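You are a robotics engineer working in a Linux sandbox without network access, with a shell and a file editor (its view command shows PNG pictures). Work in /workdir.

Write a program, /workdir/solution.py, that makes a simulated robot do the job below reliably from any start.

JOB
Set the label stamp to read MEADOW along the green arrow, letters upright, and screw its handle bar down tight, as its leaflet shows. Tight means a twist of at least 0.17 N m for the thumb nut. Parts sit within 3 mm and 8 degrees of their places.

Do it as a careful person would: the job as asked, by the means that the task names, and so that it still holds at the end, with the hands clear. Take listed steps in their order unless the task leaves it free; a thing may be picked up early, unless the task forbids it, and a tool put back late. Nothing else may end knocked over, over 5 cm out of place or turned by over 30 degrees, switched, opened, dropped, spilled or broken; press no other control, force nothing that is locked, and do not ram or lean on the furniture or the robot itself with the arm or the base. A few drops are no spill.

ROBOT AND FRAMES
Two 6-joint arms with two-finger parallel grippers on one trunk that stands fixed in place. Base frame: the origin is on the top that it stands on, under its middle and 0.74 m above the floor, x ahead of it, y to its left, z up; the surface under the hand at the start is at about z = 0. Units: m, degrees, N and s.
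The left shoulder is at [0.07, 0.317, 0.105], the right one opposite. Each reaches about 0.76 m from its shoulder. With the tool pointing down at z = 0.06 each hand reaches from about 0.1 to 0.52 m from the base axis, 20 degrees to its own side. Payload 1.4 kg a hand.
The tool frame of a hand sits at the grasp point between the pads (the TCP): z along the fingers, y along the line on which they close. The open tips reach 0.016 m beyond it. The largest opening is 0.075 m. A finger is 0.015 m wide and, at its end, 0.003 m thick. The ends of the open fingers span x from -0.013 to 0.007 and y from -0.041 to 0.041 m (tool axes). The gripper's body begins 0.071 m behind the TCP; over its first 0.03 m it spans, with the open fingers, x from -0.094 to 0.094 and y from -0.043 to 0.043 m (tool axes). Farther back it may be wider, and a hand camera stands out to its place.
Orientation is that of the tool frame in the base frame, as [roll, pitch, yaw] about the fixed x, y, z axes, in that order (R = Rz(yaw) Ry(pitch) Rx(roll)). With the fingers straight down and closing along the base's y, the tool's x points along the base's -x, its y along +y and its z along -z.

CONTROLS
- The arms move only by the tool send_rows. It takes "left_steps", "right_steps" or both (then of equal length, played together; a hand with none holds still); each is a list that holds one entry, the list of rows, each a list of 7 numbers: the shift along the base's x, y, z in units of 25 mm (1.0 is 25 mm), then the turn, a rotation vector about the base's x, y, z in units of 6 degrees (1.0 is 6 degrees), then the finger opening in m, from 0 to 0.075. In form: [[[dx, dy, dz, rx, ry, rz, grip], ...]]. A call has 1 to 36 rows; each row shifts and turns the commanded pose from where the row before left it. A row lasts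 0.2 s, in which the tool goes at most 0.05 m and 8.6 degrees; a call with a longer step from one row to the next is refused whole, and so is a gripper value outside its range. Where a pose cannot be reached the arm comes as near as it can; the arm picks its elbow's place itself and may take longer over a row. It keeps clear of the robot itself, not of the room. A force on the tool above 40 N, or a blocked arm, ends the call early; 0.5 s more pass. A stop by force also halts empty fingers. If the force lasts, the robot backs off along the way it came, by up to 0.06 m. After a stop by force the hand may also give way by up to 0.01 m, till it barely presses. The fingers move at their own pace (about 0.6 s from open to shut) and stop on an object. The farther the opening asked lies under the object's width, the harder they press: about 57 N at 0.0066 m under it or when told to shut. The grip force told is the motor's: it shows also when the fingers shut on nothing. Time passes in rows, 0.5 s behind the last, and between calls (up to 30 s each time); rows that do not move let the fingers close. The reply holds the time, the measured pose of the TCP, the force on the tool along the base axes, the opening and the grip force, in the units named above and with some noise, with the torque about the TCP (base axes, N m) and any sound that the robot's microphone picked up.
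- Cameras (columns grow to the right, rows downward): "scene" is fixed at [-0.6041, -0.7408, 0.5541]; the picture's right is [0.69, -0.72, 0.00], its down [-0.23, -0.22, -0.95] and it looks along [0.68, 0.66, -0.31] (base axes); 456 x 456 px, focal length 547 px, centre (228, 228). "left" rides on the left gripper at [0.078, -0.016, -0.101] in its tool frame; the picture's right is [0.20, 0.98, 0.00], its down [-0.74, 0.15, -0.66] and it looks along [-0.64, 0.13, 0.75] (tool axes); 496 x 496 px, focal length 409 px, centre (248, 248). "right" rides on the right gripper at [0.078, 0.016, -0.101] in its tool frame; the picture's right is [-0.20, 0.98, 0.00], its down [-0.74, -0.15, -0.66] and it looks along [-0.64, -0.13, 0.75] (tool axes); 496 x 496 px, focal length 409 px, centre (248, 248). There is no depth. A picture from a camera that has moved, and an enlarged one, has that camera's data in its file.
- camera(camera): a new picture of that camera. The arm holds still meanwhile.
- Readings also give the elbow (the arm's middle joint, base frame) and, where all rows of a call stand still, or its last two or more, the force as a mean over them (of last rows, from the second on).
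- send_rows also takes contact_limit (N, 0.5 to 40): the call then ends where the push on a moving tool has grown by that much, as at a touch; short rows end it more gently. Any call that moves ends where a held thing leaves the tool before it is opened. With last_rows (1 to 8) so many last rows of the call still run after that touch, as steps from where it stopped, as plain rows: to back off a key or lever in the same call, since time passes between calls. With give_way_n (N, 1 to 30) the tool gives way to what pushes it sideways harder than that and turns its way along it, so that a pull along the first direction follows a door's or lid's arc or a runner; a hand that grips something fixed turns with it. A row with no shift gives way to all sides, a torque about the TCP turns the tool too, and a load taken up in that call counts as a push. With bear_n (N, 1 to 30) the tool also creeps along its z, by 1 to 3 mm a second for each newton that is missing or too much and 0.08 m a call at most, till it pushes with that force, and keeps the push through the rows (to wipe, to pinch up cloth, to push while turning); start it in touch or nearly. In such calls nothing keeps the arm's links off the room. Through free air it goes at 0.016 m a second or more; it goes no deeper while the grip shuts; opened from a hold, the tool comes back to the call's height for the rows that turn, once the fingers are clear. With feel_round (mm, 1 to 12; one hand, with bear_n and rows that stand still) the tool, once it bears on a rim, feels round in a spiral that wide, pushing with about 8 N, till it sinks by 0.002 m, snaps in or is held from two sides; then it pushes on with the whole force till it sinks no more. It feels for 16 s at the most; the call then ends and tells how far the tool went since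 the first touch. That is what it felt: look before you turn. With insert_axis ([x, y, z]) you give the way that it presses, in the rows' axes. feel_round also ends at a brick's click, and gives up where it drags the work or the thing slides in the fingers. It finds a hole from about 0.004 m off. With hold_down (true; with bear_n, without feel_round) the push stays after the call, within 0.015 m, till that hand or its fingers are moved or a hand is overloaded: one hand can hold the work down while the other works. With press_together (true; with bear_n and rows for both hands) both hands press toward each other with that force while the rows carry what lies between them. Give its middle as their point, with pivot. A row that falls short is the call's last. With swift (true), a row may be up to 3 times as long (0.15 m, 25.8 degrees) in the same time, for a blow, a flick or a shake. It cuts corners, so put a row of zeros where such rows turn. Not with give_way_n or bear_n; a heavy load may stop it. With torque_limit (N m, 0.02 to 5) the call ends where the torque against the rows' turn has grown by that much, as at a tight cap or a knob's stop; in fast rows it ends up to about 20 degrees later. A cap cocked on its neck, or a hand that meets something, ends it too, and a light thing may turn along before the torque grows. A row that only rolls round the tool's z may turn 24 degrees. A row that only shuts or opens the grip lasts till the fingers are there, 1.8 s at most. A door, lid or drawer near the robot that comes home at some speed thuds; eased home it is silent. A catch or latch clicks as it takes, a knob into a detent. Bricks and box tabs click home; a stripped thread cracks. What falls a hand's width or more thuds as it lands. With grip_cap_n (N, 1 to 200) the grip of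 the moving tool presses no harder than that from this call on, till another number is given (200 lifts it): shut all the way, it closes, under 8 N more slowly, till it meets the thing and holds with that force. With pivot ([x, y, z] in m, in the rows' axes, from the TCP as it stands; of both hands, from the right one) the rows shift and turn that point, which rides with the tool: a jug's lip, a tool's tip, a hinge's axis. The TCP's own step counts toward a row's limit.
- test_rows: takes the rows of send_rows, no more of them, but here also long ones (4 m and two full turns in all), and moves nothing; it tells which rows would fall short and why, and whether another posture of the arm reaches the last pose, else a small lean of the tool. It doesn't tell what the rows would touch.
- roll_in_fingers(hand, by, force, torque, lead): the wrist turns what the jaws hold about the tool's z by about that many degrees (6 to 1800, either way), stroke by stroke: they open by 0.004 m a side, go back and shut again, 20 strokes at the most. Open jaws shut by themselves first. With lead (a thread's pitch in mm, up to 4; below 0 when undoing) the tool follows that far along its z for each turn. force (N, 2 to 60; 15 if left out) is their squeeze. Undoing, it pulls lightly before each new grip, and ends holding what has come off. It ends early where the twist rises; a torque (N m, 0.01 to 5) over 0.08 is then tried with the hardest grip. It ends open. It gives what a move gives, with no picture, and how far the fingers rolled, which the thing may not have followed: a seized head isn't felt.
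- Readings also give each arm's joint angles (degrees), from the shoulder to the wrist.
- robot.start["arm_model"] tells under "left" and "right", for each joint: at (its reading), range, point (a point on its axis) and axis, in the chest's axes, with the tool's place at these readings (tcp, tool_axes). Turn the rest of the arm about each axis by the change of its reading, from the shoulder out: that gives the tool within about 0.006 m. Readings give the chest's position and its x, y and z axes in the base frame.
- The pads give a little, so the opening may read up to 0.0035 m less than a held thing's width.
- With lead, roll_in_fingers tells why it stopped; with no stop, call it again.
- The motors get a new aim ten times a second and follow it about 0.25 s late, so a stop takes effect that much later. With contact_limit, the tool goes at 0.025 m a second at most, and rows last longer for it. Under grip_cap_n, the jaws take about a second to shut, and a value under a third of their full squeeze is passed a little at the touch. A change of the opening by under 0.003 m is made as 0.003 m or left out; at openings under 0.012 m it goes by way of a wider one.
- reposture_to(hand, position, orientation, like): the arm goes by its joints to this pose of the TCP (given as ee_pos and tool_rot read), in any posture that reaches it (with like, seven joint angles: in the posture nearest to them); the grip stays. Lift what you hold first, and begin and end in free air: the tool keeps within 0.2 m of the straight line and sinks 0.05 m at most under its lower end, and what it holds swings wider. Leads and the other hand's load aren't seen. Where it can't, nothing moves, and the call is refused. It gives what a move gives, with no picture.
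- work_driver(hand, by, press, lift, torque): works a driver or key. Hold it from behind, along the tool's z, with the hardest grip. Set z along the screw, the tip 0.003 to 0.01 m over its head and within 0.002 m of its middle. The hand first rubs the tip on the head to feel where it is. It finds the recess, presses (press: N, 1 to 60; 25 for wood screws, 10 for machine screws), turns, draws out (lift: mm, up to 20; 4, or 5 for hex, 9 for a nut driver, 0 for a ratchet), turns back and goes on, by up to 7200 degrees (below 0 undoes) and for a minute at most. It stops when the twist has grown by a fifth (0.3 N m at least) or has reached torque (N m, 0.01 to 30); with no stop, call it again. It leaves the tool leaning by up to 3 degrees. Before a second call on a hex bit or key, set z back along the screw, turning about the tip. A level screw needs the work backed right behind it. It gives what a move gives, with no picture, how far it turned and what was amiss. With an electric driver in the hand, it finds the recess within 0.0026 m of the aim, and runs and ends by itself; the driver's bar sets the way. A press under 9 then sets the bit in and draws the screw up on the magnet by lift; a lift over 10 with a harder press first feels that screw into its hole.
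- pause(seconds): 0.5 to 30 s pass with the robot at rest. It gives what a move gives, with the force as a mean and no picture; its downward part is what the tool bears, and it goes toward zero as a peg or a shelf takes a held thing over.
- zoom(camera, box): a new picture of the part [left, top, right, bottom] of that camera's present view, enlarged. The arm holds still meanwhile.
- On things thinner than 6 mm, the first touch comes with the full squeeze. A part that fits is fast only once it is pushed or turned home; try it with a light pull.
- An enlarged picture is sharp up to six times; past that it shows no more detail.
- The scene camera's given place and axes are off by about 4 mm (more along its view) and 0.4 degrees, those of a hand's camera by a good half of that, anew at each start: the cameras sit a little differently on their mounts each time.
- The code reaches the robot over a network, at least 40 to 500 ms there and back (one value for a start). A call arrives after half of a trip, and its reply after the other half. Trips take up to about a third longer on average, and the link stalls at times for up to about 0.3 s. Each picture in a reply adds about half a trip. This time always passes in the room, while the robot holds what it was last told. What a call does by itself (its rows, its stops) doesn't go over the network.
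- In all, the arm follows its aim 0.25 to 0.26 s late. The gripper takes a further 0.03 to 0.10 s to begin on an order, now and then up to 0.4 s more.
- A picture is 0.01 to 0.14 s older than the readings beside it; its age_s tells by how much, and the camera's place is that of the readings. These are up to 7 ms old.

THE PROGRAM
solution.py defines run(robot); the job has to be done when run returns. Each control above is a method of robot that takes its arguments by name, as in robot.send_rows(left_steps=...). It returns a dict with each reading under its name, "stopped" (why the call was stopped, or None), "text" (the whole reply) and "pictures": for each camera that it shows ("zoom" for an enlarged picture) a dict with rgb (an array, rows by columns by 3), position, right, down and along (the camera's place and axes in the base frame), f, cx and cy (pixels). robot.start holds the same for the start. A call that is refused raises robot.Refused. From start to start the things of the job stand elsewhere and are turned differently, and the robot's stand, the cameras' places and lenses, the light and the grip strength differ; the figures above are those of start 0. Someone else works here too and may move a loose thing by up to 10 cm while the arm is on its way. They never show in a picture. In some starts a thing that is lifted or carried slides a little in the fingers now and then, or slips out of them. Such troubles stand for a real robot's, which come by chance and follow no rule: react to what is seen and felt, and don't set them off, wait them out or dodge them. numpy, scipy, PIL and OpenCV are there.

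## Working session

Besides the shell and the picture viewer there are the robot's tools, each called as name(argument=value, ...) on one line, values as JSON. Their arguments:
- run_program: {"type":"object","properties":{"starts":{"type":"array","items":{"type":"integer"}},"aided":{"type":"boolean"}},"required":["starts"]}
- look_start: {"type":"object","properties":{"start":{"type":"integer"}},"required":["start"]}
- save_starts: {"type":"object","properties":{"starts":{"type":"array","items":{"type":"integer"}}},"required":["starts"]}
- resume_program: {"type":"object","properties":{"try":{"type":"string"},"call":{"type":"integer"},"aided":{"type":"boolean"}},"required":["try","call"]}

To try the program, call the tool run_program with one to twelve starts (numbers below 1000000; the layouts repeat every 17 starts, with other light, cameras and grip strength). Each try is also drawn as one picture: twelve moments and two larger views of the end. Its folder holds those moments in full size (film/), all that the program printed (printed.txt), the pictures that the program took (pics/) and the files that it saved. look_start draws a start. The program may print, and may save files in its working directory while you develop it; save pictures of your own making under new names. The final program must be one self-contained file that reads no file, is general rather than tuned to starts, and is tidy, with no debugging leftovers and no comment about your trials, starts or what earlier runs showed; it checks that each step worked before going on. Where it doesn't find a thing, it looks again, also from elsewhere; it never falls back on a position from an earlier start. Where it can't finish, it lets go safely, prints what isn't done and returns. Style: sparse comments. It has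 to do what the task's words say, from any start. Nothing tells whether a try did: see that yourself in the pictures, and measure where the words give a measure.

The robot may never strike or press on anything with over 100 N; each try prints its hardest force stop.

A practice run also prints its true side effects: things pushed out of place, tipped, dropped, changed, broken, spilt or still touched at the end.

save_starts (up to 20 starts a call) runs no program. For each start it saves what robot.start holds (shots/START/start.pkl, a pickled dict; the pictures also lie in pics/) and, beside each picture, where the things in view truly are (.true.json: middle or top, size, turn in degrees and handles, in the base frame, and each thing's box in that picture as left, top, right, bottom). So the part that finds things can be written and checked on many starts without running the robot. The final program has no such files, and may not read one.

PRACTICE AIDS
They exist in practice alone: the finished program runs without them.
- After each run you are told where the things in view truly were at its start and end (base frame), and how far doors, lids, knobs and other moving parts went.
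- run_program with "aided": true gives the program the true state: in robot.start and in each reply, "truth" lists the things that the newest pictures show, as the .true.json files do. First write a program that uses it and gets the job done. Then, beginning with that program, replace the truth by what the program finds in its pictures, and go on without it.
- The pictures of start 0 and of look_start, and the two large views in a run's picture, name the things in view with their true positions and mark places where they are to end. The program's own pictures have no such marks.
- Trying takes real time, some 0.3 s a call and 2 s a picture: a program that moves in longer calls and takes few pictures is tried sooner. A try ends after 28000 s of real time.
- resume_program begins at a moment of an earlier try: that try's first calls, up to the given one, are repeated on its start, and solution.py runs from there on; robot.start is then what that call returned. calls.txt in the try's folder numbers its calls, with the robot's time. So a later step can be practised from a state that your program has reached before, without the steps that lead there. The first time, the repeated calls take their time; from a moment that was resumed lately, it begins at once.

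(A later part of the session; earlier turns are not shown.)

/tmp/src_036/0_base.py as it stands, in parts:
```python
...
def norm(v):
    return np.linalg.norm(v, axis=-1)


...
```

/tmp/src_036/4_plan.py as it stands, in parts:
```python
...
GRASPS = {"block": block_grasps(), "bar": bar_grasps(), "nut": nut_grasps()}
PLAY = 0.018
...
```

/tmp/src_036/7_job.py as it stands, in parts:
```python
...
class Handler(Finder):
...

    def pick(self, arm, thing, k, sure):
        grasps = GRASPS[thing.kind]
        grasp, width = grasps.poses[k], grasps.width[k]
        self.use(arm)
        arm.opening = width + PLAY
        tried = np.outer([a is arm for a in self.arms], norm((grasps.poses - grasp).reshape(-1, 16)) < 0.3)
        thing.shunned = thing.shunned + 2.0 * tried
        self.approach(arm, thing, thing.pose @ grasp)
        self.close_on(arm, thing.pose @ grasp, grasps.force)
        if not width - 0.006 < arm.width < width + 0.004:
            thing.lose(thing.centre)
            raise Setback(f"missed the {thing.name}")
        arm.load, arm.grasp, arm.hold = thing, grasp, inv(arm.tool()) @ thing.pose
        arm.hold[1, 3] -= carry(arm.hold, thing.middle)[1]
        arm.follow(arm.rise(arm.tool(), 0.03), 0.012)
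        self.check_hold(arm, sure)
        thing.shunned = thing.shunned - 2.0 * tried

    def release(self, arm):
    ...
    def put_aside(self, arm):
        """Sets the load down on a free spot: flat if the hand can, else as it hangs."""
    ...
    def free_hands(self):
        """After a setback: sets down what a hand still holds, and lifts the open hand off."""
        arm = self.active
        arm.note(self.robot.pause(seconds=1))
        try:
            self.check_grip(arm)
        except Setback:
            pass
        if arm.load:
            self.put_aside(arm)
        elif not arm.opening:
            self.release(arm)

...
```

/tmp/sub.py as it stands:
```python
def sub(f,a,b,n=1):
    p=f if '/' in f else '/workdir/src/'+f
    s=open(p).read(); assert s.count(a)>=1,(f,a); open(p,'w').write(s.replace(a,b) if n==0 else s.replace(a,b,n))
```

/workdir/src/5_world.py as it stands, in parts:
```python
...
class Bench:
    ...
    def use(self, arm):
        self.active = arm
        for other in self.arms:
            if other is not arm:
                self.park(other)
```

```bash
cd /workdir && cat src/3_arm.py
```

```text
# ---------------------------------------------------------------- what is known about arms and things

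class Belief:
    """A Kalman filter over the errors of both arms and the poses of the things."""

    def __init__(self):
        self.x, self.P = np.zeros(0), np.zeros((0, 0))

    def add(self, sigma):
        part = slice(len(self.x), len(self.x) + len(sigma))
        self.x, self.P = np.pad(self.x, (0, len(sigma))), np.pad(self.P, (0, len(sigma)))
        self.fade(part, 0, sigma)
        return part

    def fade(self, part, keep, sigma):
        self.x[part] *= keep
        self.P[part] *= keep
        self.P[:, part] *= keep
        self.P[part, part] += np.diag(np.square(sigma))

    def expect(self, arm, thing):
        """The thing's pose in the arm's camera, and how that depends on the state."""
        X = inv(arm.camera()) @ thing.pose
        H = np.zeros((6, len(self.x)))
        for i in np.r_[arm.part, thing.part, thing.carrier.part if thing.carrier else slice(0)]:
            self.x[i] += 1e-5
            H[:, i] = gap(X, inv(arm.camera()) @ thing.pose) / 1e-5
            self.x[i] -= 1e-5
        return X, H

    def surprise(self, arm, thing, seen, noise):
        X, H = self.expect(arm, thing)
        e = gap(X, seen)
        return e @ np.linalg.solve(H @ self.P @ H.T + noise, e)

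    def update(self, arm, thing, seen, noise):
        before = self.x.copy()
        for _ in range(2):
            X, H = self.expect(arm, thing)
            K = np.linalg.solve(H @ self.P @ H.T + noise, H @ self.P).T
            self.x = before + K @ (gap(X, seen) + H @ (self.x - before))
        A = np.eye(len(self.x)) - K @ H
        self.P = A @ self.P @ A.T + K @ noise @ K.T


class Thing:
    def __init__(self, belief, name, kind, shape, hue=0j):
        self.belief, self.name, self.kind, self.shape, self.hue = belief, name, kind, shape, hue
        self.part, self.home, self.last = belief.add(np.ones(6)), None, None
        self.carrier, self.sightings, self.shunned, self.stuck = None, 0, 0, False
        self.points = np.vstack([solid.points for solid in shape.solids])
        self.middle = (self.points.min(0) + self.points.max(0)) / 2
        self.radius = norm(self.points - self.middle).max()
        self.bulk = np.vstack([self.points * [u, 1, 1] for u in np.linspace(1, 0, int(self.radius / 0.012) + 1)])

    @property
    def known(self):
        return self.carrier.known if self.carrier else self.home is not None

    @property
    def pose(self):
        d, X = self.belief.x[self.part], self.carrier.pose @ self.home if self.carrier else self.home
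        return pose(rot(d[3:]) @ X[:3, :3], X[:3, 3] + d[:3])

    @property
    def seat(self):
        return inv(self.carrier.pose) @ self.pose

    @property
    def centre(self):
        return carry(self.pose, self.middle)

    def put(self, X, across, turn, height=0.2 * MM, tilt=0.1, carrier=None):
        """Gives the thing a pose and its doubts; with a carrier, in the carrier's frame."""
        self.lose(self.last)
        self.home, self.carrier = X, carrier
        self.belief.fade(self.part, 0, [across, across, height, tilt * DEG, tilt * DEG, turn * DEG])
        if carrier:
            carrier.shape.riders[self.shape] = X

    def loosen(self, across, turn, height=0.0, tilt=0.0):
        self.belief.fade(self.part, 1, [across, across, height, tilt * DEG, tilt * DEG, turn * DEG])

    def lose(self, last):
        if self.carrier:
            del self.carrier.shape.riders[self.shape]
        self.last, self.home, self.carrier, self.sightings = last, None, None, 0

    def rests(self):
        """The ways in which the thing can rest on the table, its middle over the origin; upright first."""
        turns = [rx(0), rx(90), rx(-90), ry(90), ry(-90), rx(180)][:{"block": 6, "nut": 6, "bar": 3}.get(self.kind, 1)]
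        return [self.flat(pose(R, -R @ self.middle)) for R in turns]

    def flat(self, X):
        """The nearest pose in which the thing rests on the table."""
        k = np.abs(X[2, :3]).argmax()
        up = X[:3, k] * np.sign(X[2, k])
        lean = np.cross(up, EZ)
        X = about(carry(X, self.middle), rot(lean * np.arccos(min(up[2], 1)) / (norm(lean) + 1e-12))) @ X
        return shift(z=-carry(X, self.points)[:, 2].min()) @ X


# ---------------------------------------------------------------- one arm with its hand and camera

class Arm:
    # Joint offsets, sag, play and passing errors in degrees; then the base's pose and the hand's turn.
    DOUBT = np.r_[1.0, 1.5, 1.5, 2.0, 2.0, 2.0, 0, 0.7, 0.7, 0.5, 0.5, 0, 0.15, 0.05, 0.05, 0.1, 0.1, 0.1,
                  [2 * MM] * 3, [0.2 * DEG] * 3, [0.25 * DEG] * 3, [0.15] * 6]
    WIDE = 0.075
    TUCKED = np.array([0, -25, 25, -5, 0, 0.0])

    def __init__(self, robot, hand, belief):
        self.robot, self.hand, self.belief = robot, hand, belief
        self.chain, self.part = Chain(robot.start, hand), belief.add(self.DOUBT)
        self.side = np.sign(self.chain.base[1])
        # How far each joint trails its aim when it moves up and when it moves down.
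        self.lag = np.array([[0.42, 1.2, 0.85, 0.65, 0.85, 0.8], [-0.42, -1.45, -1.1, -0.65, -0.85, -0.8]])
        self.q, self.aim, self.slack, self.trim = None, None, np.zeros(6), np.zeros((2, 6))
        self.opening, self.load, self.grasp, self.hold, self.tuned = self.WIDE, None, None, None, False
        self.note(robot.start)
        self.view = View(robot.start["pictures"][hand])
        self.mount = inv(self.chain.fk(self.q)) @ self.view.told

    def note(self, reply):
        R = Rotation.from_euler("xyz", reply[self.hand + "_tool_rot"], degrees=True).as_matrix()
        self.width, self.twist = reply[self.hand + "_grip_width"], reply[self.hand + "_wrist_torque"][2]
        self.posture = reply[self.hand + "_joint angles"]
        self.moved_to(self.chain.ik(pose(R, reply[self.hand + "_ee_pos"])))
        return reply

    def moved_to(self, q):
        if self.q is not None:
            self.slack = np.clip(self.slack + (q - self.q) / 0.3, -1, 1)
            keep = np.exp(-norm(q - self.q) / 30)
            passing = slice(self.part.stop - 6, self.part.stop)
            self.belief.fade(passing, keep, self.DOUBT[-6:] * np.sqrt(1 - keep ** 2))
        self.q = q

    def bend(self, q):
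        x = self.belief.x[self.part]
        upper, fore, tool = np.moveaxis(np.cumsum(q[..., 1:4], -1), -1, 0) * DEG
        weight = np.stack([0 * tool, np.sin(upper) + 0.6 * np.cos(fore), np.cos(fore), np.sin(tool),
                           np.sin(q[..., 4] * DEG), 0 * tool], -1)
        return x[:6] + x[6:12] * weight + x[12:18] * self.slack + x[27:]

    def ends(self):
        x = self.belief.x[self.part]
        return shift(*x[18:21]) @ about(self.chain.base, rot(x[21:24])), pose(rot(x[24:27]))

    def tool(self, q=None):
        """Where the tool truly is at these readings."""
        q = self.q if q is None else q
        base, hand = self.ends()
        return base @ self.chain.fk(q + self.bend(q)) @ hand

    def joints(self, T):
        base, hand = self.ends()
        q = self.chain.ik(inv(base) @ T @ inv(hand))
        return q - self.bend(q - self.bend(q))

    def camera(self):
        return self.tool() @ self.mount

    def see(self, box=None):
        if box is None:
            return View(self.robot.camera(camera=self.hand)["pictures"][self.hand])
        return View(self.robot.zoom(camera=self.hand, box=box)["pictures"]["zoom"])

    def find_mount(self):
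        """Places the camera on the hand by the outline of the open fingers."""
        view, shape, told = self.see(), fingers_shape(self.width), inv(self.mount)
        X = pose(told[:3, :3], slide(view, shape, [told], 22)[0][1][:3, 3])
        fit = Fit([view], shape, X, told, np.diag([3 * MM] * 3 + [0.1 * DEG] * 3) ** 2, (10, 6, 4, 3, 2))
        if fit.share > 0.75:
            self.mount = inv(fit.X)
        return fit.share > 0.75

    def take_aim(self):
        """Makes the commanded pose known again: a stop resets it, and it creeps over many rows."""
        aim = np.clip(self.q, self.chain.low + 1, self.chain.high - 1)
        T = self.chain.fk(aim)
        angles = Rotation.from_matrix(T[:3, :3]).as_euler("xyz", degrees=True).tolist()
        try:
            self.note(self.robot.reposture_to(hand=self.hand, position=T[:3, 3].tolist(), orientation=angles,
                                              like=self.posture))
            self.aim = aim
        except self.robot.Refused:
            self.aim = self.q if self.aim is None else self.aim

    def steps(self, aims):
        """The shift and turn from each aim to the next, in the units of a row."""
        if self.aim is None:
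            self.take_aim()
        poses = [self.chain.fk(q) for q in (self.aim, *aims)]
        return [np.r_[(B - A)[:3, 3] / 0.025, unrot(B[:3, :3] @ A[:3, :3].T) / DEG / 6]
                for A, B in zip(poses, poses[1:])]

    def barred(self, path):
        """Which postures of this path the robot would stop short of, to keep clear of itself."""
        rows = [step.tolist() + [self.opening] for step in self.steps(path)]
        short = re.search(r"fall short: row ([\d, ]+)", self.robot.test_rows(**{self.hand + "_steps": [rows]})["text"])
        return [int(n) - 1 for n in re.findall(r"\d+", short[1])] if short else []

    def cramped(self, T):
        """A cost for working at T: the more, the nearer the robot's body or other arm is; inf if it is in the way."""
        ways = [-EZ / 2, *(d / norm(d) for d in np.array([self.chain.base - T[:3, 3], -T[:3, 3]]) * [1, 1, 0])]
        down = [*self.rise(T, 0.05)[::-2], self.joints(T)]
        tucked = np.r_[down[0][0], self.TUCKED[1:5], down[0][5]]
        probes = [(0.0, q) for q in (*np.linspace(self.q, tucked, 5)[1:], *np.linspace(tucked, down[0], 4)[1:-1])]
        probes += [(np.inf, q) for q in down]
        for cost, distance in ((np.inf, 0.005), (12.0, 0.010), (4.0, 0.016)):
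            near = self.joints(np.array([shift(*distance * way) @ T for way in ways]))
            probes += [(cost, q) for q in near[self.chain.margin(near) > 0]]
        return max((probes[i][0] for i in self.barred([q for _, q in probes])), default=0.0)

    def send(self, aims, **options):
        aims, rows = np.clip(aims, self.chain.low + 0.3, self.chain.high - 0.3), []
        for step in self.steps(aims):
            n = int(max(norm(step[:3]) / 1.9, norm(step[3:]) / 1.4)) + 1
            rows += [(step / n).tolist() + [self.opening]] * n
        self.aim = aims[-1]
        return all(self.play(rows[i:i + 36], **options) for i in range(0, len(rows), 36))

    def play(self, rows, **options):
        """False if the rows ended at the torque limit that was asked for."""
        reply = self.note(self.robot.send_rows(**{self.hand + "_steps": [rows]}, **options))
        short = "out of reach" in reply["text"] and np.array(rows)[:, :6].any()
        stopped = reply["stopped"] or ("fell short" if short else "")
        if stopped:
            self.aim = None
            if "torque_limit" not in options or "torque" not in stopped:
                raise Setback(f"the {self.hand} arm {stopped}")
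        return not stopped

    def ahead(self, path):
        """Aims that lead each joint along the path by its friction, and the way in which each last moves."""
        aims, at, way = [], self.q, np.zeros(6)
        for q in path:
            moves = np.abs(q - at) > 0.04
            way, at = np.where(moves, np.sign(q - at), way), np.where(moves, q, at)
            aims.append(at + (way > 0) * self.lag[0] + (way < 0) * self.lag[1])
        return aims, way

    def follow(self, path, pace=0.04, press=False, **options):
        path = np.vstack([self.q, path])
        steps = [apart(self.chain.fk(a), self.chain.fk(b)) for a, b in zip(path, path[1:])]
        cost = np.c_[np.array(steps) / [pace, 200 * pace], np.abs(np.diff(path, axis=0)) / (200 * pace)].max(1)
        cost = np.r_[0, np.cumsum(cost + 1e-6)]
        t = np.linspace(0, 1, int(1.4 * cost[-1]) + 2)[1:]
        t = cost[-1] * (t - 0.4 * np.sin(2 * np.pi * t) / (2 * np.pi))
        aims, way = self.ahead(np.array([np.interp(t, cost, column) for column in path.T]).T)
        far = np.abs(path[-1] - self.q) > 1.0
        arrived = self.send(aims + [aims[-1]] * 2 + ([] if press else [path[-1]]), **options)
        if not press:
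            short = np.clip(path[-1] - self.q, -0.5, 0.5)
            self.lag += 0.15 * short * far * np.array([way > 0, way < 0])
        return arrived

    def line(self, T, start=None):
        A = self.tool() if start is None else start
        turn, (length, angle) = unrot(T[:3, :3] @ A[:3, :3].T), apart(A, T)
        t = np.linspace(0, 1, int(max(length / 0.005, angle / 3)) + 2)[1:]
        path = self.joints(np.array([pose(rot(turn * u) @ A[:3, :3], A[:3, 3] + u * (T - A)[:3, 3]) for u in t]))
        if self.chain.margin(path).min() < -1:
            raise Setback(f"the {self.hand} arm cannot reach")
        return path

    def rise(self, T, height):
        """A path up from T that draws away from the arm's base if near, and leans out as far as the wrist needs."""
        out = (T[:3, 3] - self.chain.base) * [1, 1, 0]
        near, out = max(0.15 - norm(out), 0), out / norm(out)
        leans = np.array([about(T[:3, 3], rot(np.cross(out, EZ) * a * DEG)) @ T for a in np.arange(0, 50, 0.5)])
        path, ease = [], min(self.chain.ease(self.joints(T)), 2.5)
        for z in np.linspace(0, height, int(height / 0.008) + 2)[1:]:
            q = self.joints(shift(*z * EZ + out * np.clip(0.6 * z - 0.004, 0, near)) @ leans)
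            margin = np.minimum(self.chain.margin(q), 2.5)
            if margin.max() < 0:
                break
            path.append(q[np.argmax(10 * margin + np.minimum(self.chain.ease(q), ease))])
        return path or [self.joints(T)]

    def miss(self, T, point, q):
        now = self.tool(q)
        return np.r_[carry(T, point) - carry(now, point), unrot(T[:3, :3] @ now[:3, :3].T)]

    def settle(self, T, point, within, above=0.0, tries=7):
        """Fine moves till the point of the tool is on its place in T, or will be once the shoulder sinks by `above`.

        The shoulder and the elbow stick and jump, so they are only used for larger errors. True if nothing had to move.
        """
        for attempt in range(tries):
            e = self.miss(T, point, self.q)
            J = np.array([e - self.miss(T, point, self.q + d) for d in np.eye(6) * 0.1]).T / 0.1
            sink = e[2] / J[2, 1]
            coarse = abs(e[2] + above) > 2.5 * MM
            if above:
                e = self.miss(T, point, self.q + np.eye(6)[1] * sink)
            coarse |= norm(e[3:5]) > 2.2 * DEG
            if not coarse and norm(e[:2]) < within and abs(e[5]) < 0.5 * DEG + within / 0.1:
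                return attempt == 0
            if coarse:
                dq = self.joints(T) - self.q + np.eye(6)[1] * above / J[2, 1]
            else:
                weight = np.array([1 / MM, 1 / MM, 0.2 / MM, 0.15 / DEG, 0.15 / DEG, 1 / DEG])
                A = np.vstack([J * weight[:, None], np.diag([0.1, 0.01 if above else 99, 99, 0.1, 0.1, 0.1])])
                dq = np.linalg.lstsq(A, np.r_[e * weight, np.zeros(6)], rcond=None)[0] * [1, 0, 0, 1, 1, 1]
            if self.chain.margin(self.q + dq) < -1:
                raise Setback(f"the {self.hand} arm cannot reach")
            self.inch(dq)
        return False

    def inch(self, dq):
        """A short move. What a joint fell short by, or went too far, is added to its next one."""
        goal, way = self.q + dq, np.array([dq > 0.03, dq < -0.03])
        aim = goal + ((self.lag + self.trim) * way).sum(0)
        self.send([aim] * 3 + [goal + (self.lag + self.trim).mean(0)])
        short = goal - self.q
        stuck = np.abs(short) > 0.7 * np.abs(dq)
        self.trim = np.clip(self.trim + way * (0.6 * np.clip(short, -0.4, 0.4) + 0.04 * stuck * np.sign(dq)), -0.6, 0.6)

    def grip(self, opening, **options):
        self.opening = min(float(opening), self.WIDE)
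        self.play([[0] * 6 + [self.opening]] * 2, **options)
```

```bash
cd /workdir && cp -r src /tmp/src_037 && cat > /tmp/p1.py <<'EOF'
exec(open('/tmp/sub.py').read())
sub('src/7_job.py', '''    def pick(self, arm, thing, k, sure):
        grasps = GRASPS[thing.kind]
        grasp, width = grasps.poses[k], grasps.width[k]
        self.use(arm)
        arm.opening = width + PLAY
        tried = np.outer([a is arm for a in self.arms], norm((grasps.poses - grasp).reshape(-1, 16)) < 0.3)
        thing.shunned = thing.shunned + 2.0 * tried
''', '''    def shun(self, arm, thing, grasp, cost):
        """Adds to what this grasp, and those like it, will cost this arm."""
        alike = norm((GRASPS[thing.kind].poses - grasp).reshape(-1, 16)) < 0.3
        thing.shunned = thing.shunned + cost * np.outer([a is arm for a in self.arms], alike)

    def pick(self, arm, thing, k, sure):
        grasps = GRASPS[thing.kind]
        grasp, width = grasps.poses[k], grasps.width[k]
        self.use(arm)
        arm.opening = width + PLAY
        self.shun(arm, thing, grasp, 2.0)
''')
sub('src/7_job.py', '''        thing.shunned = thing.shunned - 2.0 * tried
''', '''        self.shun(arm, thing, grasp, -2.0)
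''')
sub('src/7_job.py', '''        if arm.load:
            self.put_aside(arm)
        elif''', '''        if arm.load:
            self.shun(arm, arm.load, arm.grasp, 1.5)
            self.put_aside(arm)
        elif''')
EOF
cat /tmp/sub.py; python3 /tmp/p1.py; diff -r /tmp/src_037 src; ./build.sh; awk 'length>120' src/*.py
```

```text
def sub(f,a,b,n=1):
    p=f if '/' in f else '/workdir/src/'+f
    s=open(p).read(); assert s.count(a)>=1,(f,a); open(p,'w').write(s.replace(a,b) if n==0 else s.replace(a,b,n))
diff -r /tmp/src_037/7_job.py src/7_job.py
113a114,118
>     def shun(self, arm, thing, grasp, cost):
>         """Adds to what this grasp, and those like it, will cost this arm."""
>         alike = norm((GRASPS[thing.kind].poses - grasp).reshape(-1, 16)) < 0.3
>         thing.shunned = thing.shunned + cost * np.outer([a is arm for a in self.arms], alike)
> 
119,120c124
<         tried = np.outer([a is arm for a in self.arms], norm((grasps.poses - grasp).reshape(-1, 16)) < 0.3)
<         thing.shunned = thing.shunned + 2.0 * tried
---
>         self.shun(arm, thing, grasp, 2.0)
130c134
<         thing.shunned = thing.shunned - 2.0 * tried
---
>         self.shun(arm, thing, grasp, -2.0)
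173a178
>             self.shun(arm, arm.load, arm.grasp, 1.5)
1949 solution.py
```

```bash
cd /workdir && cat src/1_vision.py src/2_models.py
```

```text
# ---------------------------------------------------------------- fitting shapes to pictures

ANY, BRIGHT, GREEN = np.zeros(3), np.ones(3) / 3 ** 0.5, np.array([-0.85, 0.1, -0.5])


class Solid:
    """A convex body, from points in mm."""

    def __init__(self, *points):
        self.points = np.vstack(points) * MM
        self.planes = np.unique(ConvexHull(self.points).equations.round(7), axis=0)

    def outside(self, point):
        return (self.planes @ np.r_[point, 1]).max() > 0

    def hides(self, eye, P, grow):
        n, d = self.planes[:, :3], self.planes[:, 3] - grow
        b = (P - eye) @ n.T
        b[np.abs(b) < 1e-12] = 1e-12
        t = -(n @ eye + d) / b
        enter, leave = np.where(b < 0, t, -np.inf).max(1), np.where(b > 0, t, np.inf).min(1)
        return (enter < leave) & (enter < 1) & (leave > 0)


class Shape:
    """Edges, in mm. A row holds point, tangent, the colour of the left side, weight, face normal and rounding."""

    def __init__(self, *solids):
        self.rows, self.solids, self.riders = np.zeros((0, 14)), list(solids), {}

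    def add(self, P, t, colour=ANY, weight=1.0, facing=(0, 0, 0), radius=0.0):
        for r in (radius, -radius) if radius else (0,):
            columns = [np.broadcast_to(v, (len(P), np.shape(np.atleast_1d(v))[-1]))
                       for v in (P * MM, t, colour, weight, facing, r * MM)]
            self.rows = np.vstack([self.rows, np.hstack(columns)])

    def line(self, a, b, step, trim=0.8, **look):
        a, b = np.array(a, float), np.array(b, float)
        size = norm(b - a)
        trim = min(trim, size / 3)
        n = max(1, round((size - 2 * trim) / step))
        t = (b - a) / size
        self.add(a + np.outer(trim + (np.arange(n) + 0.5) / n * (size - 2 * trim), t), t, **look)

    def loop(self, points, step, **look):
        for a, b in zip(points, np.roll(points, -1, 0)):
            self.line(a, b, step, **look)

    def circle(self, r, z, x=0.0, n=32, **look):
        P = ring(r, z, x, n)
        self.add(P, np.cross(EZ, P - [x, 0, z]) / r, **look)

    def box(self, x, y, low, high, r, step, **look):
        """A box with rounded edges, of which only the outline shows reliably."""
        core = corners((r - x, x - r), (r - y, y - r), (low + r, high - r))
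        out = np.sign(core - core.mean(0))
        for i, j in ((i, i + bit) for i in range(8) for bit in (1, 2, 4) if not i & bit):
            self.line(core[i], core[j], step, radius=r, facing=(out[i] + out[j]) / 8 ** 0.5, **look)
        self.solids.append(Solid(*[core + r * out * np.maximum(e, 0.4) for e in np.eye(3)]))

    def outline(self, eye):
        """The rows moved out to where their rounding is grazed; those that face away get no weight."""
        rows = self.rows.copy()
        t, facing, r, sight = rows[:, 3:6], rows[:, 10:13], rows[:, 13:14], eye - rows[:, :3]
        sight /= norm(sight)[:, None]
        side = np.cross(t, sight)
        steep = norm(side)
        side /= steep[:, None] + 1e-9
        k = np.clip(r / (norm(eye - rows[:, :3]) * steep + 1e-9)[:, None], -1, 1)
        out = side * np.sqrt(1 - k * k) + k * np.cross(side, t)
        rows[:, :3] += r * out
        shown = np.where(r[:, 0], (np.sign(r) * out * facing).sum(1) > 0.62, (sight * facing).sum(1) > 0.25)
        rows[:, 9] *= (shown | ~facing.any(1)) & (steep > 0.2)
        return rows

    def visible(self, X, blockers=()):
        """The rows seen with the shape at X in the camera; blockers are (solid, its pose in the camera, margin)."""
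        eye = inv(X)[:3, 3]
        rows = self.outline(eye)
        rows = rows[rows[:, 9] > 0]
        for solid in self.solids:
            rows = rows[~solid.hides(eye, rows[:, :3], -0.25 * MM)]
        riders = [(solid, X @ place, 0.7 * MM) for shape, place in self.riders.items() for solid in shape.solids]
        for solid, Y, margin in (*riders, *blockers):
            Z = inv(Y)
            rows = rows[~solid.hides(Z[:3, 3], carry(Z @ X, rows[:, :3]), margin)]
        return rows


class View:
    def __init__(self, picture):
        self.rgb = np.asarray(picture["rgb"])
        self.f, self.c = picture["f"], np.array([picture["cx"], picture["cy"]]) - 0.5
        self.size = np.array(self.rgb.shape[1::-1])
        u, _, v = np.linalg.svd(np.array([picture["right"], picture["down"], picture["along"]], float).T)
        self.told = pose(u @ v, picture["position"])
        self.img = cv2.GaussianBlur(self.rgb.astype(np.float32), (0, 0), 0.7)
        self.gain = np.clip(110 / np.median(self.img.max(2)), 0.8, 2.0)
        self.blockers = []

    def project(self, P):
        return self.c + self.f * P[..., :2] / np.maximum(P[..., 2:], 1e-4)

    def ray(self, uv):
        d = np.r_[(uv - self.c) / self.f, 1]
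        return d / norm(d)

    def inside(self, uv, border=0):
        return ((uv > border) & (uv < self.size - 1 - border)).all(-1)

    def sample(self, uv, img=None):
        img = self.img if img is None else img
        return cv2.remap(img, np.float32(uv), None, cv2.INTER_LINEAR, borderMode=cv2.BORDER_REPLICATE)

    def edges(self, shape, X):
        rows = shape.visible(X, self.blockers)
        P = carry(X, rows[:, :3])
        uv = self.project(P)
        t = self.project(P + rows[:, 3:6] @ X[:3, :3].T * 1e-4) - uv
        t /= norm(t)[:, None] + 1e-12
        ok = self.inside(uv, 3) & (P[:, 2] > 0.02)
        return rows[ok], uv[ok], np.c_[t[ok, 1], -t[ok, 0]]

    def measure(self, rows, uv, n, reach):
        """How far along its normal each edge lies in the picture, and how clear it is."""
        line = uv[:, None] + np.arange(-reach - 2, reach + 3)[:, None] * n[:, None]
        t = 1.3 * (n[:, ::-1] * [1, -1])[:, None]
        profile = (self.sample(line) + self.sample(line + t) + self.sample(line - t)) / 3 * self.gain
        ahead, behind = profile[:, 2:], profile[:, :-2]
        g = (ahead - behind) / np.sqrt((ahead + behind).mean(2, keepdims=True) / 200 + 0.15)
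        colour, tint = rows[:, None, 6:9], g - g.mean(2, keepdims=True)
        g = np.where(colour.any(2), (g * colour).sum(2), np.sqrt((g ** 2).sum(2) + 2 * (tint ** 2).sum(2)))
        s = np.arange(-reach, reach + 1)
        a, b, c = g[:, :-2], g[:, 1:-1], g[:, 2:]
        merit = ((b >= a) & (b > c) & (b > 8)) * np.sqrt(np.abs(b)) * np.exp(-0.5 * (s / (0.7 * reach)) ** 2)
        i, k = np.arange(len(g)), merit.argmax(1)
        a, b, c, found = a[i, k], b[i, k], c[i, k], merit[i, k] > 0
        return found * (s[k] + 0.5 * (c - a) / np.maximum(2 * b - a - c, 1e-3)), found * np.clip(b / 30, 0, 1)


class Fit:
    """The pose X in the camera at which a shape best matches the edges, given a prior pose and its covariance."""

    def __init__(self, views, shape, X, prior, spread, reaches=(6, 4, 3, 2, 2)):
        self.views, self.X, self.share, self.count, hold = views, X, 0.0, 0, np.linalg.inv(spread)
        for reach in reaches:
            found = []
            for view in views:
                rows, uv, n = view.edges(shape, self.X)
                if len(rows):
                    offset, clear = view.measure(rows, uv, n, reach)
                    found.append((view, rows, uv + offset[:, None] * n, n, clear))
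            self.count = sum(f[1][:, 9].sum() for f in found)
            if self.count < 12:
                self.share = 0.0
                return
            for scale in (0.5, 0.35, 0.25):
                self.weigh(found, scale * reach + 0.2)
                self.X = nudge(self.X, np.linalg.solve(self.info + hold, self.pull - hold @ gap(prior, self.X)))
        self.weigh(found, 0.7)

    def weigh(self, found, scale):
        self.info, self.pull, votes = np.zeros((6, 6)), np.zeros(6), []
        for view, rows, target, n, clear in found:
            P = carry(self.X, rows[:, :3])
            e = ((target - view.project(P)) * n).sum(1)
            zoom = view.f / P[:, 2]
            d = np.c_[n, -(n * P[:, :2]).sum(1) / P[:, 2]] * zoom[:, None] @ self.X[:3, :3]
            J = np.c_[d, np.cross(rows[:, :3], d)]
            noise = np.hypot(0.3, 0.15 * MM * zoom)
            # Neighbouring edges err alike, so all of them count as only a few.
            w = clear * rows[:, 9] / (1 + (e / (scale + noise - 0.3)) ** 2) ** 2 / noise ** 2 * 16 / max(self.count, 60)
            self.info += (J.T * w) @ J
            self.pull += J.T @ (w * e)
            votes.append([(clear > 0.3) & (np.abs(e) < 0.6 + 1.5 * noise), rows[:, 9], rows[:, 6:9].any(1)])
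        met, weight, printed = np.hstack(votes)
        self.share = met @ weight / self.count
        if printed.sum() > 34:
            self.share = min(self.share, 0.1 + np.average(met, weights=weight * printed))

    def spin(self, angle):
        A = np.kron(np.eye(2), rz(angle))
        self.X, self.info, self.pull = self.X @ pose(rz(angle)), A.T @ self.info @ A, A.T @ self.pull


def slide(view, shape, poses, reach):
    """Swings each pose across the picture to where its edges match best. Gives (score, pose), the best first."""
    reach = int(min(reach, 150))
    step = max(1, round(reach / 14))
    blur = cv2.GaussianBlur(view.img, (0, 0), 0.8 * step)
    gx, gy = (cv2.Sobel(blur, -1, *order) * view.gain * max(step, 1.5) / 4 for order in ((1, 0), (0, 1)))
    s = np.arange(-(reach // step), reach // step + 1) * step
    grid = np.stack(np.meshgrid(s, s), -1).reshape(-1, 2)
    results = []
    for X in poses:
        rows, uv, n = view.edges(shape, X)
        if len(rows) < 12:
            continue
        pick = np.linspace(0, len(rows) - 1, min(len(rows), 160)).astype(int)
        rows, uv, n = rows[pick], uv[pick], np.float32(n[pick])
        at = uv[:, None] + grid
        g = view.sample(at, gx) * n[:, :1, None] + view.sample(at, gy) * n[:, 1:, None]
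        colour = rows[:, None, 6:9]
        g = np.where(colour.any(2), (g * colour).sum(2), norm(g)) * view.inside(at)
        score = rows[:, 9] @ np.tanh(g / 45) / (rows[:, 9].sum() + 4)
        swing = np.cross(view.ray(uv.mean(0)), view.ray(uv.mean(0) + grid[score.argmax()]))
        results.append((score.max(), pose(rot(swing)) @ X))
    return sorted(results, key=lambda r: -r[0])


# ---------------------------------------------------------------- the parts, in mm

WORD = "MEADOW"
PLATE_TOP, POCKET_PITCH, STUD_X, COLLAR_TOP, STUD_TOP = 28.0, 22.0, 85.0, 17.3, 43.25
SHANK, BLOCK_TOP, BAR_THICK, NUT_TOP = 17.05, 34.0, 12.0, 14.0
TIP = 16 * MM * EZ

# A hue is a complex number: red against blue, and green against both; 0 is grey.
HUES = {"M": 0.81 - 0.37j, "E": 0.9 + 0.42j, "A": -0.77 + 0.01j, "D": 0.92 + 0.1j, "O": -0.06 + 0.55j,
        "W": -0.23 - 0.43j, "brass": 1.12 + 0.4j, "wood": 0.3 + 0.045j, "table": 0.165j}

# Moves that leave a thing looking much the same.
TWINS = {"block": [pose(rz(a)) for a in range(0, 360, 90)], "nut": [shift(), about(9 * MM * EZ, rx(180))],
         "frame": [pose(rz(a), k * POCKET_PITCH * MM * EX) for a in (0, 180) for k in (-1, 0, 1)],
         "bar": [shift()], "holder": [shift(), *(pose(rz(90), p * MM) for p in rect(-20, 20, -20, 20, 0))]}

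# How much smaller a letter is on the front face, and its outlines on the top face with the ink to their left.
GLYPHS = {
    "M": (0.94, [[-6.1, -3.5, -3.75, -3.5, -3.9, 5.85, -1.05, -3.5, 0.9, -3.5, 3.75, 5.8, 3.6, -3.5, 5.95, -3.5,
                  5.95, 8.35, 2.55, 8.35, -0.05, -0.15, -2.7, 8.35, -6.1, 8.35]]),
    "E": (0.79, [[-5.45, -4.55, 5.95, -4.55, 5.95, -2.45, -2.6, -2.45, -2.6, 1.5, 4.95, 1.5, 4.95, 3.6, -2.6, 3.6,
                  -2.6, 7.35, 5.55, 7.35, 5.55, 9.5, -5.45, 9.5]]),
    "A": (0.85, [[-6.85, -4.4, -3.9, -4.4, -2.65, -0.9, 2.45, -0.9, 3.65, -4.4, 6.6, -4.4, 1.6, 9.3, -1.85, 9.3],
                 [-2.0, 1.3, -0.1, 6.9, 1.75, 1.3]]),
    "D": (0.84, [[-5.95, -4.4, 0.55, -4.4, 3.3, -3.65, 5.6, -1.2, 6.45, 2.55, 5.6, 6.3, 3.2, 8.6, 0.05, 9.35,
                  -5.95, 9.3],
                 [-3.0, -2.1, -3.0, 7.05, 0.25, 7.0, 2.55, 5.8, 3.5, 2.55, 2.5, -0.85, 0.4, -2.1]]),
    "O": (0.87, [[6.45, 2.35, 6.05, 5.05, 4.75, 7.25, 2.6, 8.6, 0, 9.0, -2.7, 8.6, -4.85, 7.3, -6.15, 5.1, -6.5, 2.35,
                  -6.05, -0.35, -4.75, -2.5, -2.6, -3.8, 0, -4.15, 2.55, -3.75, 4.65, -2.45, 6.0, -0.3],
                 [3.65, 2.4, 3.2, 0, 1.95, -1.5, 0, -2.0, -2.0, -1.5, -3.3, 0, -3.75, 2.4, -3.35, 4.8, -2.05, 6.35,
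                  0, 6.85, 2.0, 6.35, 3.25, 4.75]]),
    "W": (0.95, [[-4.5, -2.75, -1.85, -2.75, -0.05, 5.2, 1.7, -2.75, 4.4, -2.75, 7.1, 7.65, 4.75, 7.65, 3.05, -0.5,
                  1.3, 7.65, -1.3, 7.65, -3.1, -0.5, -4.85, 7.65, -7.2, 7.65]]),
}


def block_shape(letter):
    s = Shape(Solid(corners((-8.07, 8.07), (-8.07, 8.07), (3, SHANK)), rect(-6.8, 6.8, -6.8, 6.8, 0)))
    s.box(10, 12, SHANK, BLOCK_TOP, 0.75, 2)
    s.loop(rect(-8.07, 8.07, -8.07, 8.07, 3), 2, weight=0.5)
    for x, y, _ in rect(-8.07, 8.07, -8.07, 8.07, 0):
        s.line((x, y, 3), (x, y, SHANK), 2)
    ink, bold = (-BRIGHT, -0.07) if letter == "E" else (BRIGHT, 0.07)
    smaller, outlines = GLYPHS[letter]
    for outline in outlines:
        u, v = np.reshape(outline, (-1, 2)).T
        s.loop(np.c_[u, v, 0 * u + BLOCK_TOP], 2, colour=ink, facing=EZ)
        s.loop(np.c_[u * smaller - 0.1, 0 * u - 12, 25.2 + (v - 2.35) * smaller], 2, colour=ink, facing=-EY)
    s.loop(rect(-6.88 - bold, 6.88 + bold, -9.22 - bold, -7.22 + bold, BLOCK_TOP), 1.2, colour=ink, facing=EZ)
    return s


def nut_shape():
    s = Shape(Solid(ring(12.1, 4.1, n=32), ring(12.1, NUT_TOP, n=32)), Solid(ring(7.5, 0, n=32), ring(7.5, 4.1, n=32)))
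    s.circle(12, NUT_TOP, n=48)
    s.circle(3.3, NUT_TOP, n=24, facing=EZ)
    s.circle(12.1, 4.1, n=48, weight=0.6)
    s.circle(7.5, 4.0, n=24, facing=-EZ)
    s.circle(7.5, 0, n=24, facing=ring(1, 0, n=24))
    s.circle(4.35, 0, n=24, facing=-EZ)
    s.line((0, 0, 4.3), (0, 0, NUT_TOP), 1.5, radius=12.3, weight=0.6)
    s.line((0, 0, 0), (0, 0, 4.0), 1.5, radius=7.5)
    return s


def bar_shape():
    s = Shape(Solid(corners((-100, 100), (-14, 14), (0, BAR_THICK))), Solid(ring(10.8, BAR_THICK), ring(8, 34)),
              Solid(ring(9, 34, n=24), ring(14.8, 42, n=24), ring(14.8, 56, n=24), ring(8, 63.8, n=24)))
    s.loop(rect(-100, 100, -13.97, 13.97, BAR_THICK - 0.15), 4, facing=EZ)
    s.loop(rect(-100, 100, -13.97, 13.97, 0.2), 4)
    for x, y, _ in rect(-100, 100, -13.97, 13.97, 0):
        s.line((x, y, 0), (x, y, BAR_THICK), 3)
    for x in (-STUD_X, STUD_X):
        s.circle(4.75, BAR_THICK - 0.1, x, 16, weight=0.5, facing=EZ)
        s.circle(3.5, BAR_THICK - 1.2, x, 16, colour=-BRIGHT, facing=EZ)
    s.circle(10.85, BAR_THICK, n=24)
    s.line((0, 0, 43), (0, 0, 55), 2, radius=14.8)
    s.line((0, 0, 23), (0, 0, 29), 2, radius=8.3)
    return s


def frame_shape():
    studs = [Solid(ring(r, 0, x), ring(r, z, x))
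             for x in (-STUD_X, STUD_X) for r, z in ((7, COLLAR_TOP), (3, STUD_TOP))]
    s = Shape(Solid(corners((-112, 112), (-34, 34), (-PLATE_TOP, -2))),
              Solid(corners((-132, 132), (-12, 12), (-PLATE_TOP, -20))), *studs)
    s.loop(rect(-100, 100, -22.1, 22.1, 0), 4, colour=BRIGHT, facing=EZ)
    for i in range(len(WORD)):
        x = (i - 2.5) * POCKET_PITCH
        inner, outer = rect(x - 8.27, x + 8.27, -8.27, 8.27, -1.33), rect(x - 9.5, x + 9.5, -9.5, 9.5, 0)
        for k in range(4):
            a, b = inner[k - 1], inner[k]
            chamfer = (np.cross(EZ, b - a) / norm(b - a) + 0.6 * EZ) / 1.17
            s.line(a, b, 3, trim=2, colour=-BRIGHT, weight=0.4 if k % 2 else 1.0, facing=chamfer)
            s.line(outer[k - 1], outer[k], 4, trim=2, weight=0.3 if k % 2 else 0.6, facing=EZ)
    s.loop([(56.05, -21.15, 0), (65.1, -16.75, 0), (56.05, -12.35, 0)], 1.5, colour=GREEN, facing=EZ)
    s.line((-64, -17.73, 0), (54, -17.73, 0), 5, colour=GREEN, facing=EZ)
    s.line((54, -15.71, 0), (-64, -15.71, 0), 5, colour=GREEN, facing=EZ)
    for x in (-STUD_X, STUD_X):
        s.line((x, 0, 0), (x, 0, COLLAR_TOP), 3, radius=7)
        s.line((x, 0, COLLAR_TOP), (x, 0, STUD_TOP - 1), 3, radius=3)
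        s.circle(7, COLLAR_TOP, x, 20, weight=0.5)
        s.circle(7, 0, x, 20, weight=0.5)
        s.circle(2, STUD_TOP, x, 8, weight=0.5)
    return s


def holder_shape():
    s = Shape(Solid(corners((-78, 78), (-58, 58), (0, 18))))
    s.loop(rect(-78, 78, -58, 58, 18), 5, facing=EZ)
    s.loop(rect(-78, 78, -58, 58, 0), 5)
    return s


def leaflet_shape():
    """The origin lies in the middle of the sheet's foot; it leans back along y."""
    return Shape(*[Solid(corners((-212, 212), (y, 193), (0, 2 * y + 15))) for y in range(0, 132, 8)])


def fingers_shape(opening):
    s = Shape()
    profile = ((2.15, 15), (4.94, 0), (6.51, -10), (10.32, -20), (18.81, -40))
    for side in (-1, 1):
        y = opening / MM / 2
        for (y0, z0), (y1, z1) in zip(profile, profile[1:]):
            s.line((7.29, side * (y + y0), z0), (7.29, side * (y + y1), z1), 1.5, trim=0.3)
        s.line((-5.7, side * (y - 0.58), 13), (-35.45, side * (y + 0.91), -20), 1.5)
        s.line((5, side * y, 16), (-3, side * y, 16), 1.5)
        s.line((6.29, side * (y + 0.6), 16), (6.29, side * (y + 2), 16), 0.3, trim=0, weight=2)
    return s


def gripper_solids(opening):
    y = opening / MM / 2
    finger = np.r_[corners((-5, 7.3), (y, y + 2), (16,)), corners((-94, 7.3), (y, y + 25), (-62,))]
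    return [Solid(finger), Solid(finger * [1, -1, 1]), Solid(corners((-94, 12), (-60, 60), (-95, -62)))]


def gripper_points(opening, camera):
    """Points on the fingers and points on the rest of the hand, in the tool's frame."""
    y, fingers = opening / MM / 2, []
    for z in (16, 10, 4, -4, -14, -26, -40, -55):
        thick = np.interp(-z, (-16, 10, 55), (2, 6.5, 23))
        back = np.interp(-z, (-16, 0, 62), (-6, -20, -90))
        for x in np.linspace(back, 7.3, int((7.3 - back) / 10) + 2):
            fingers += [(x, side * (y + t), z) for side in (-1, 1) for t in (0, thick)]
    half = max(43, y + 23)
    body = np.r_[corners(np.linspace(-94, 10, 6), np.linspace(-half, half, 6), (-62,)),
                 corners((-94, -42, 10), (-half, 0, half), (-95,)), ring(35, -140, -44, 8), ring(60, -200, -44, 12),
                 corners((-14, 14), (-14, 14), (-18, 8)) + camera / MM, np.linspace((10, 0, -105), camera / MM, 4)]
    return np.array(fingers) * MM, body * MM
```

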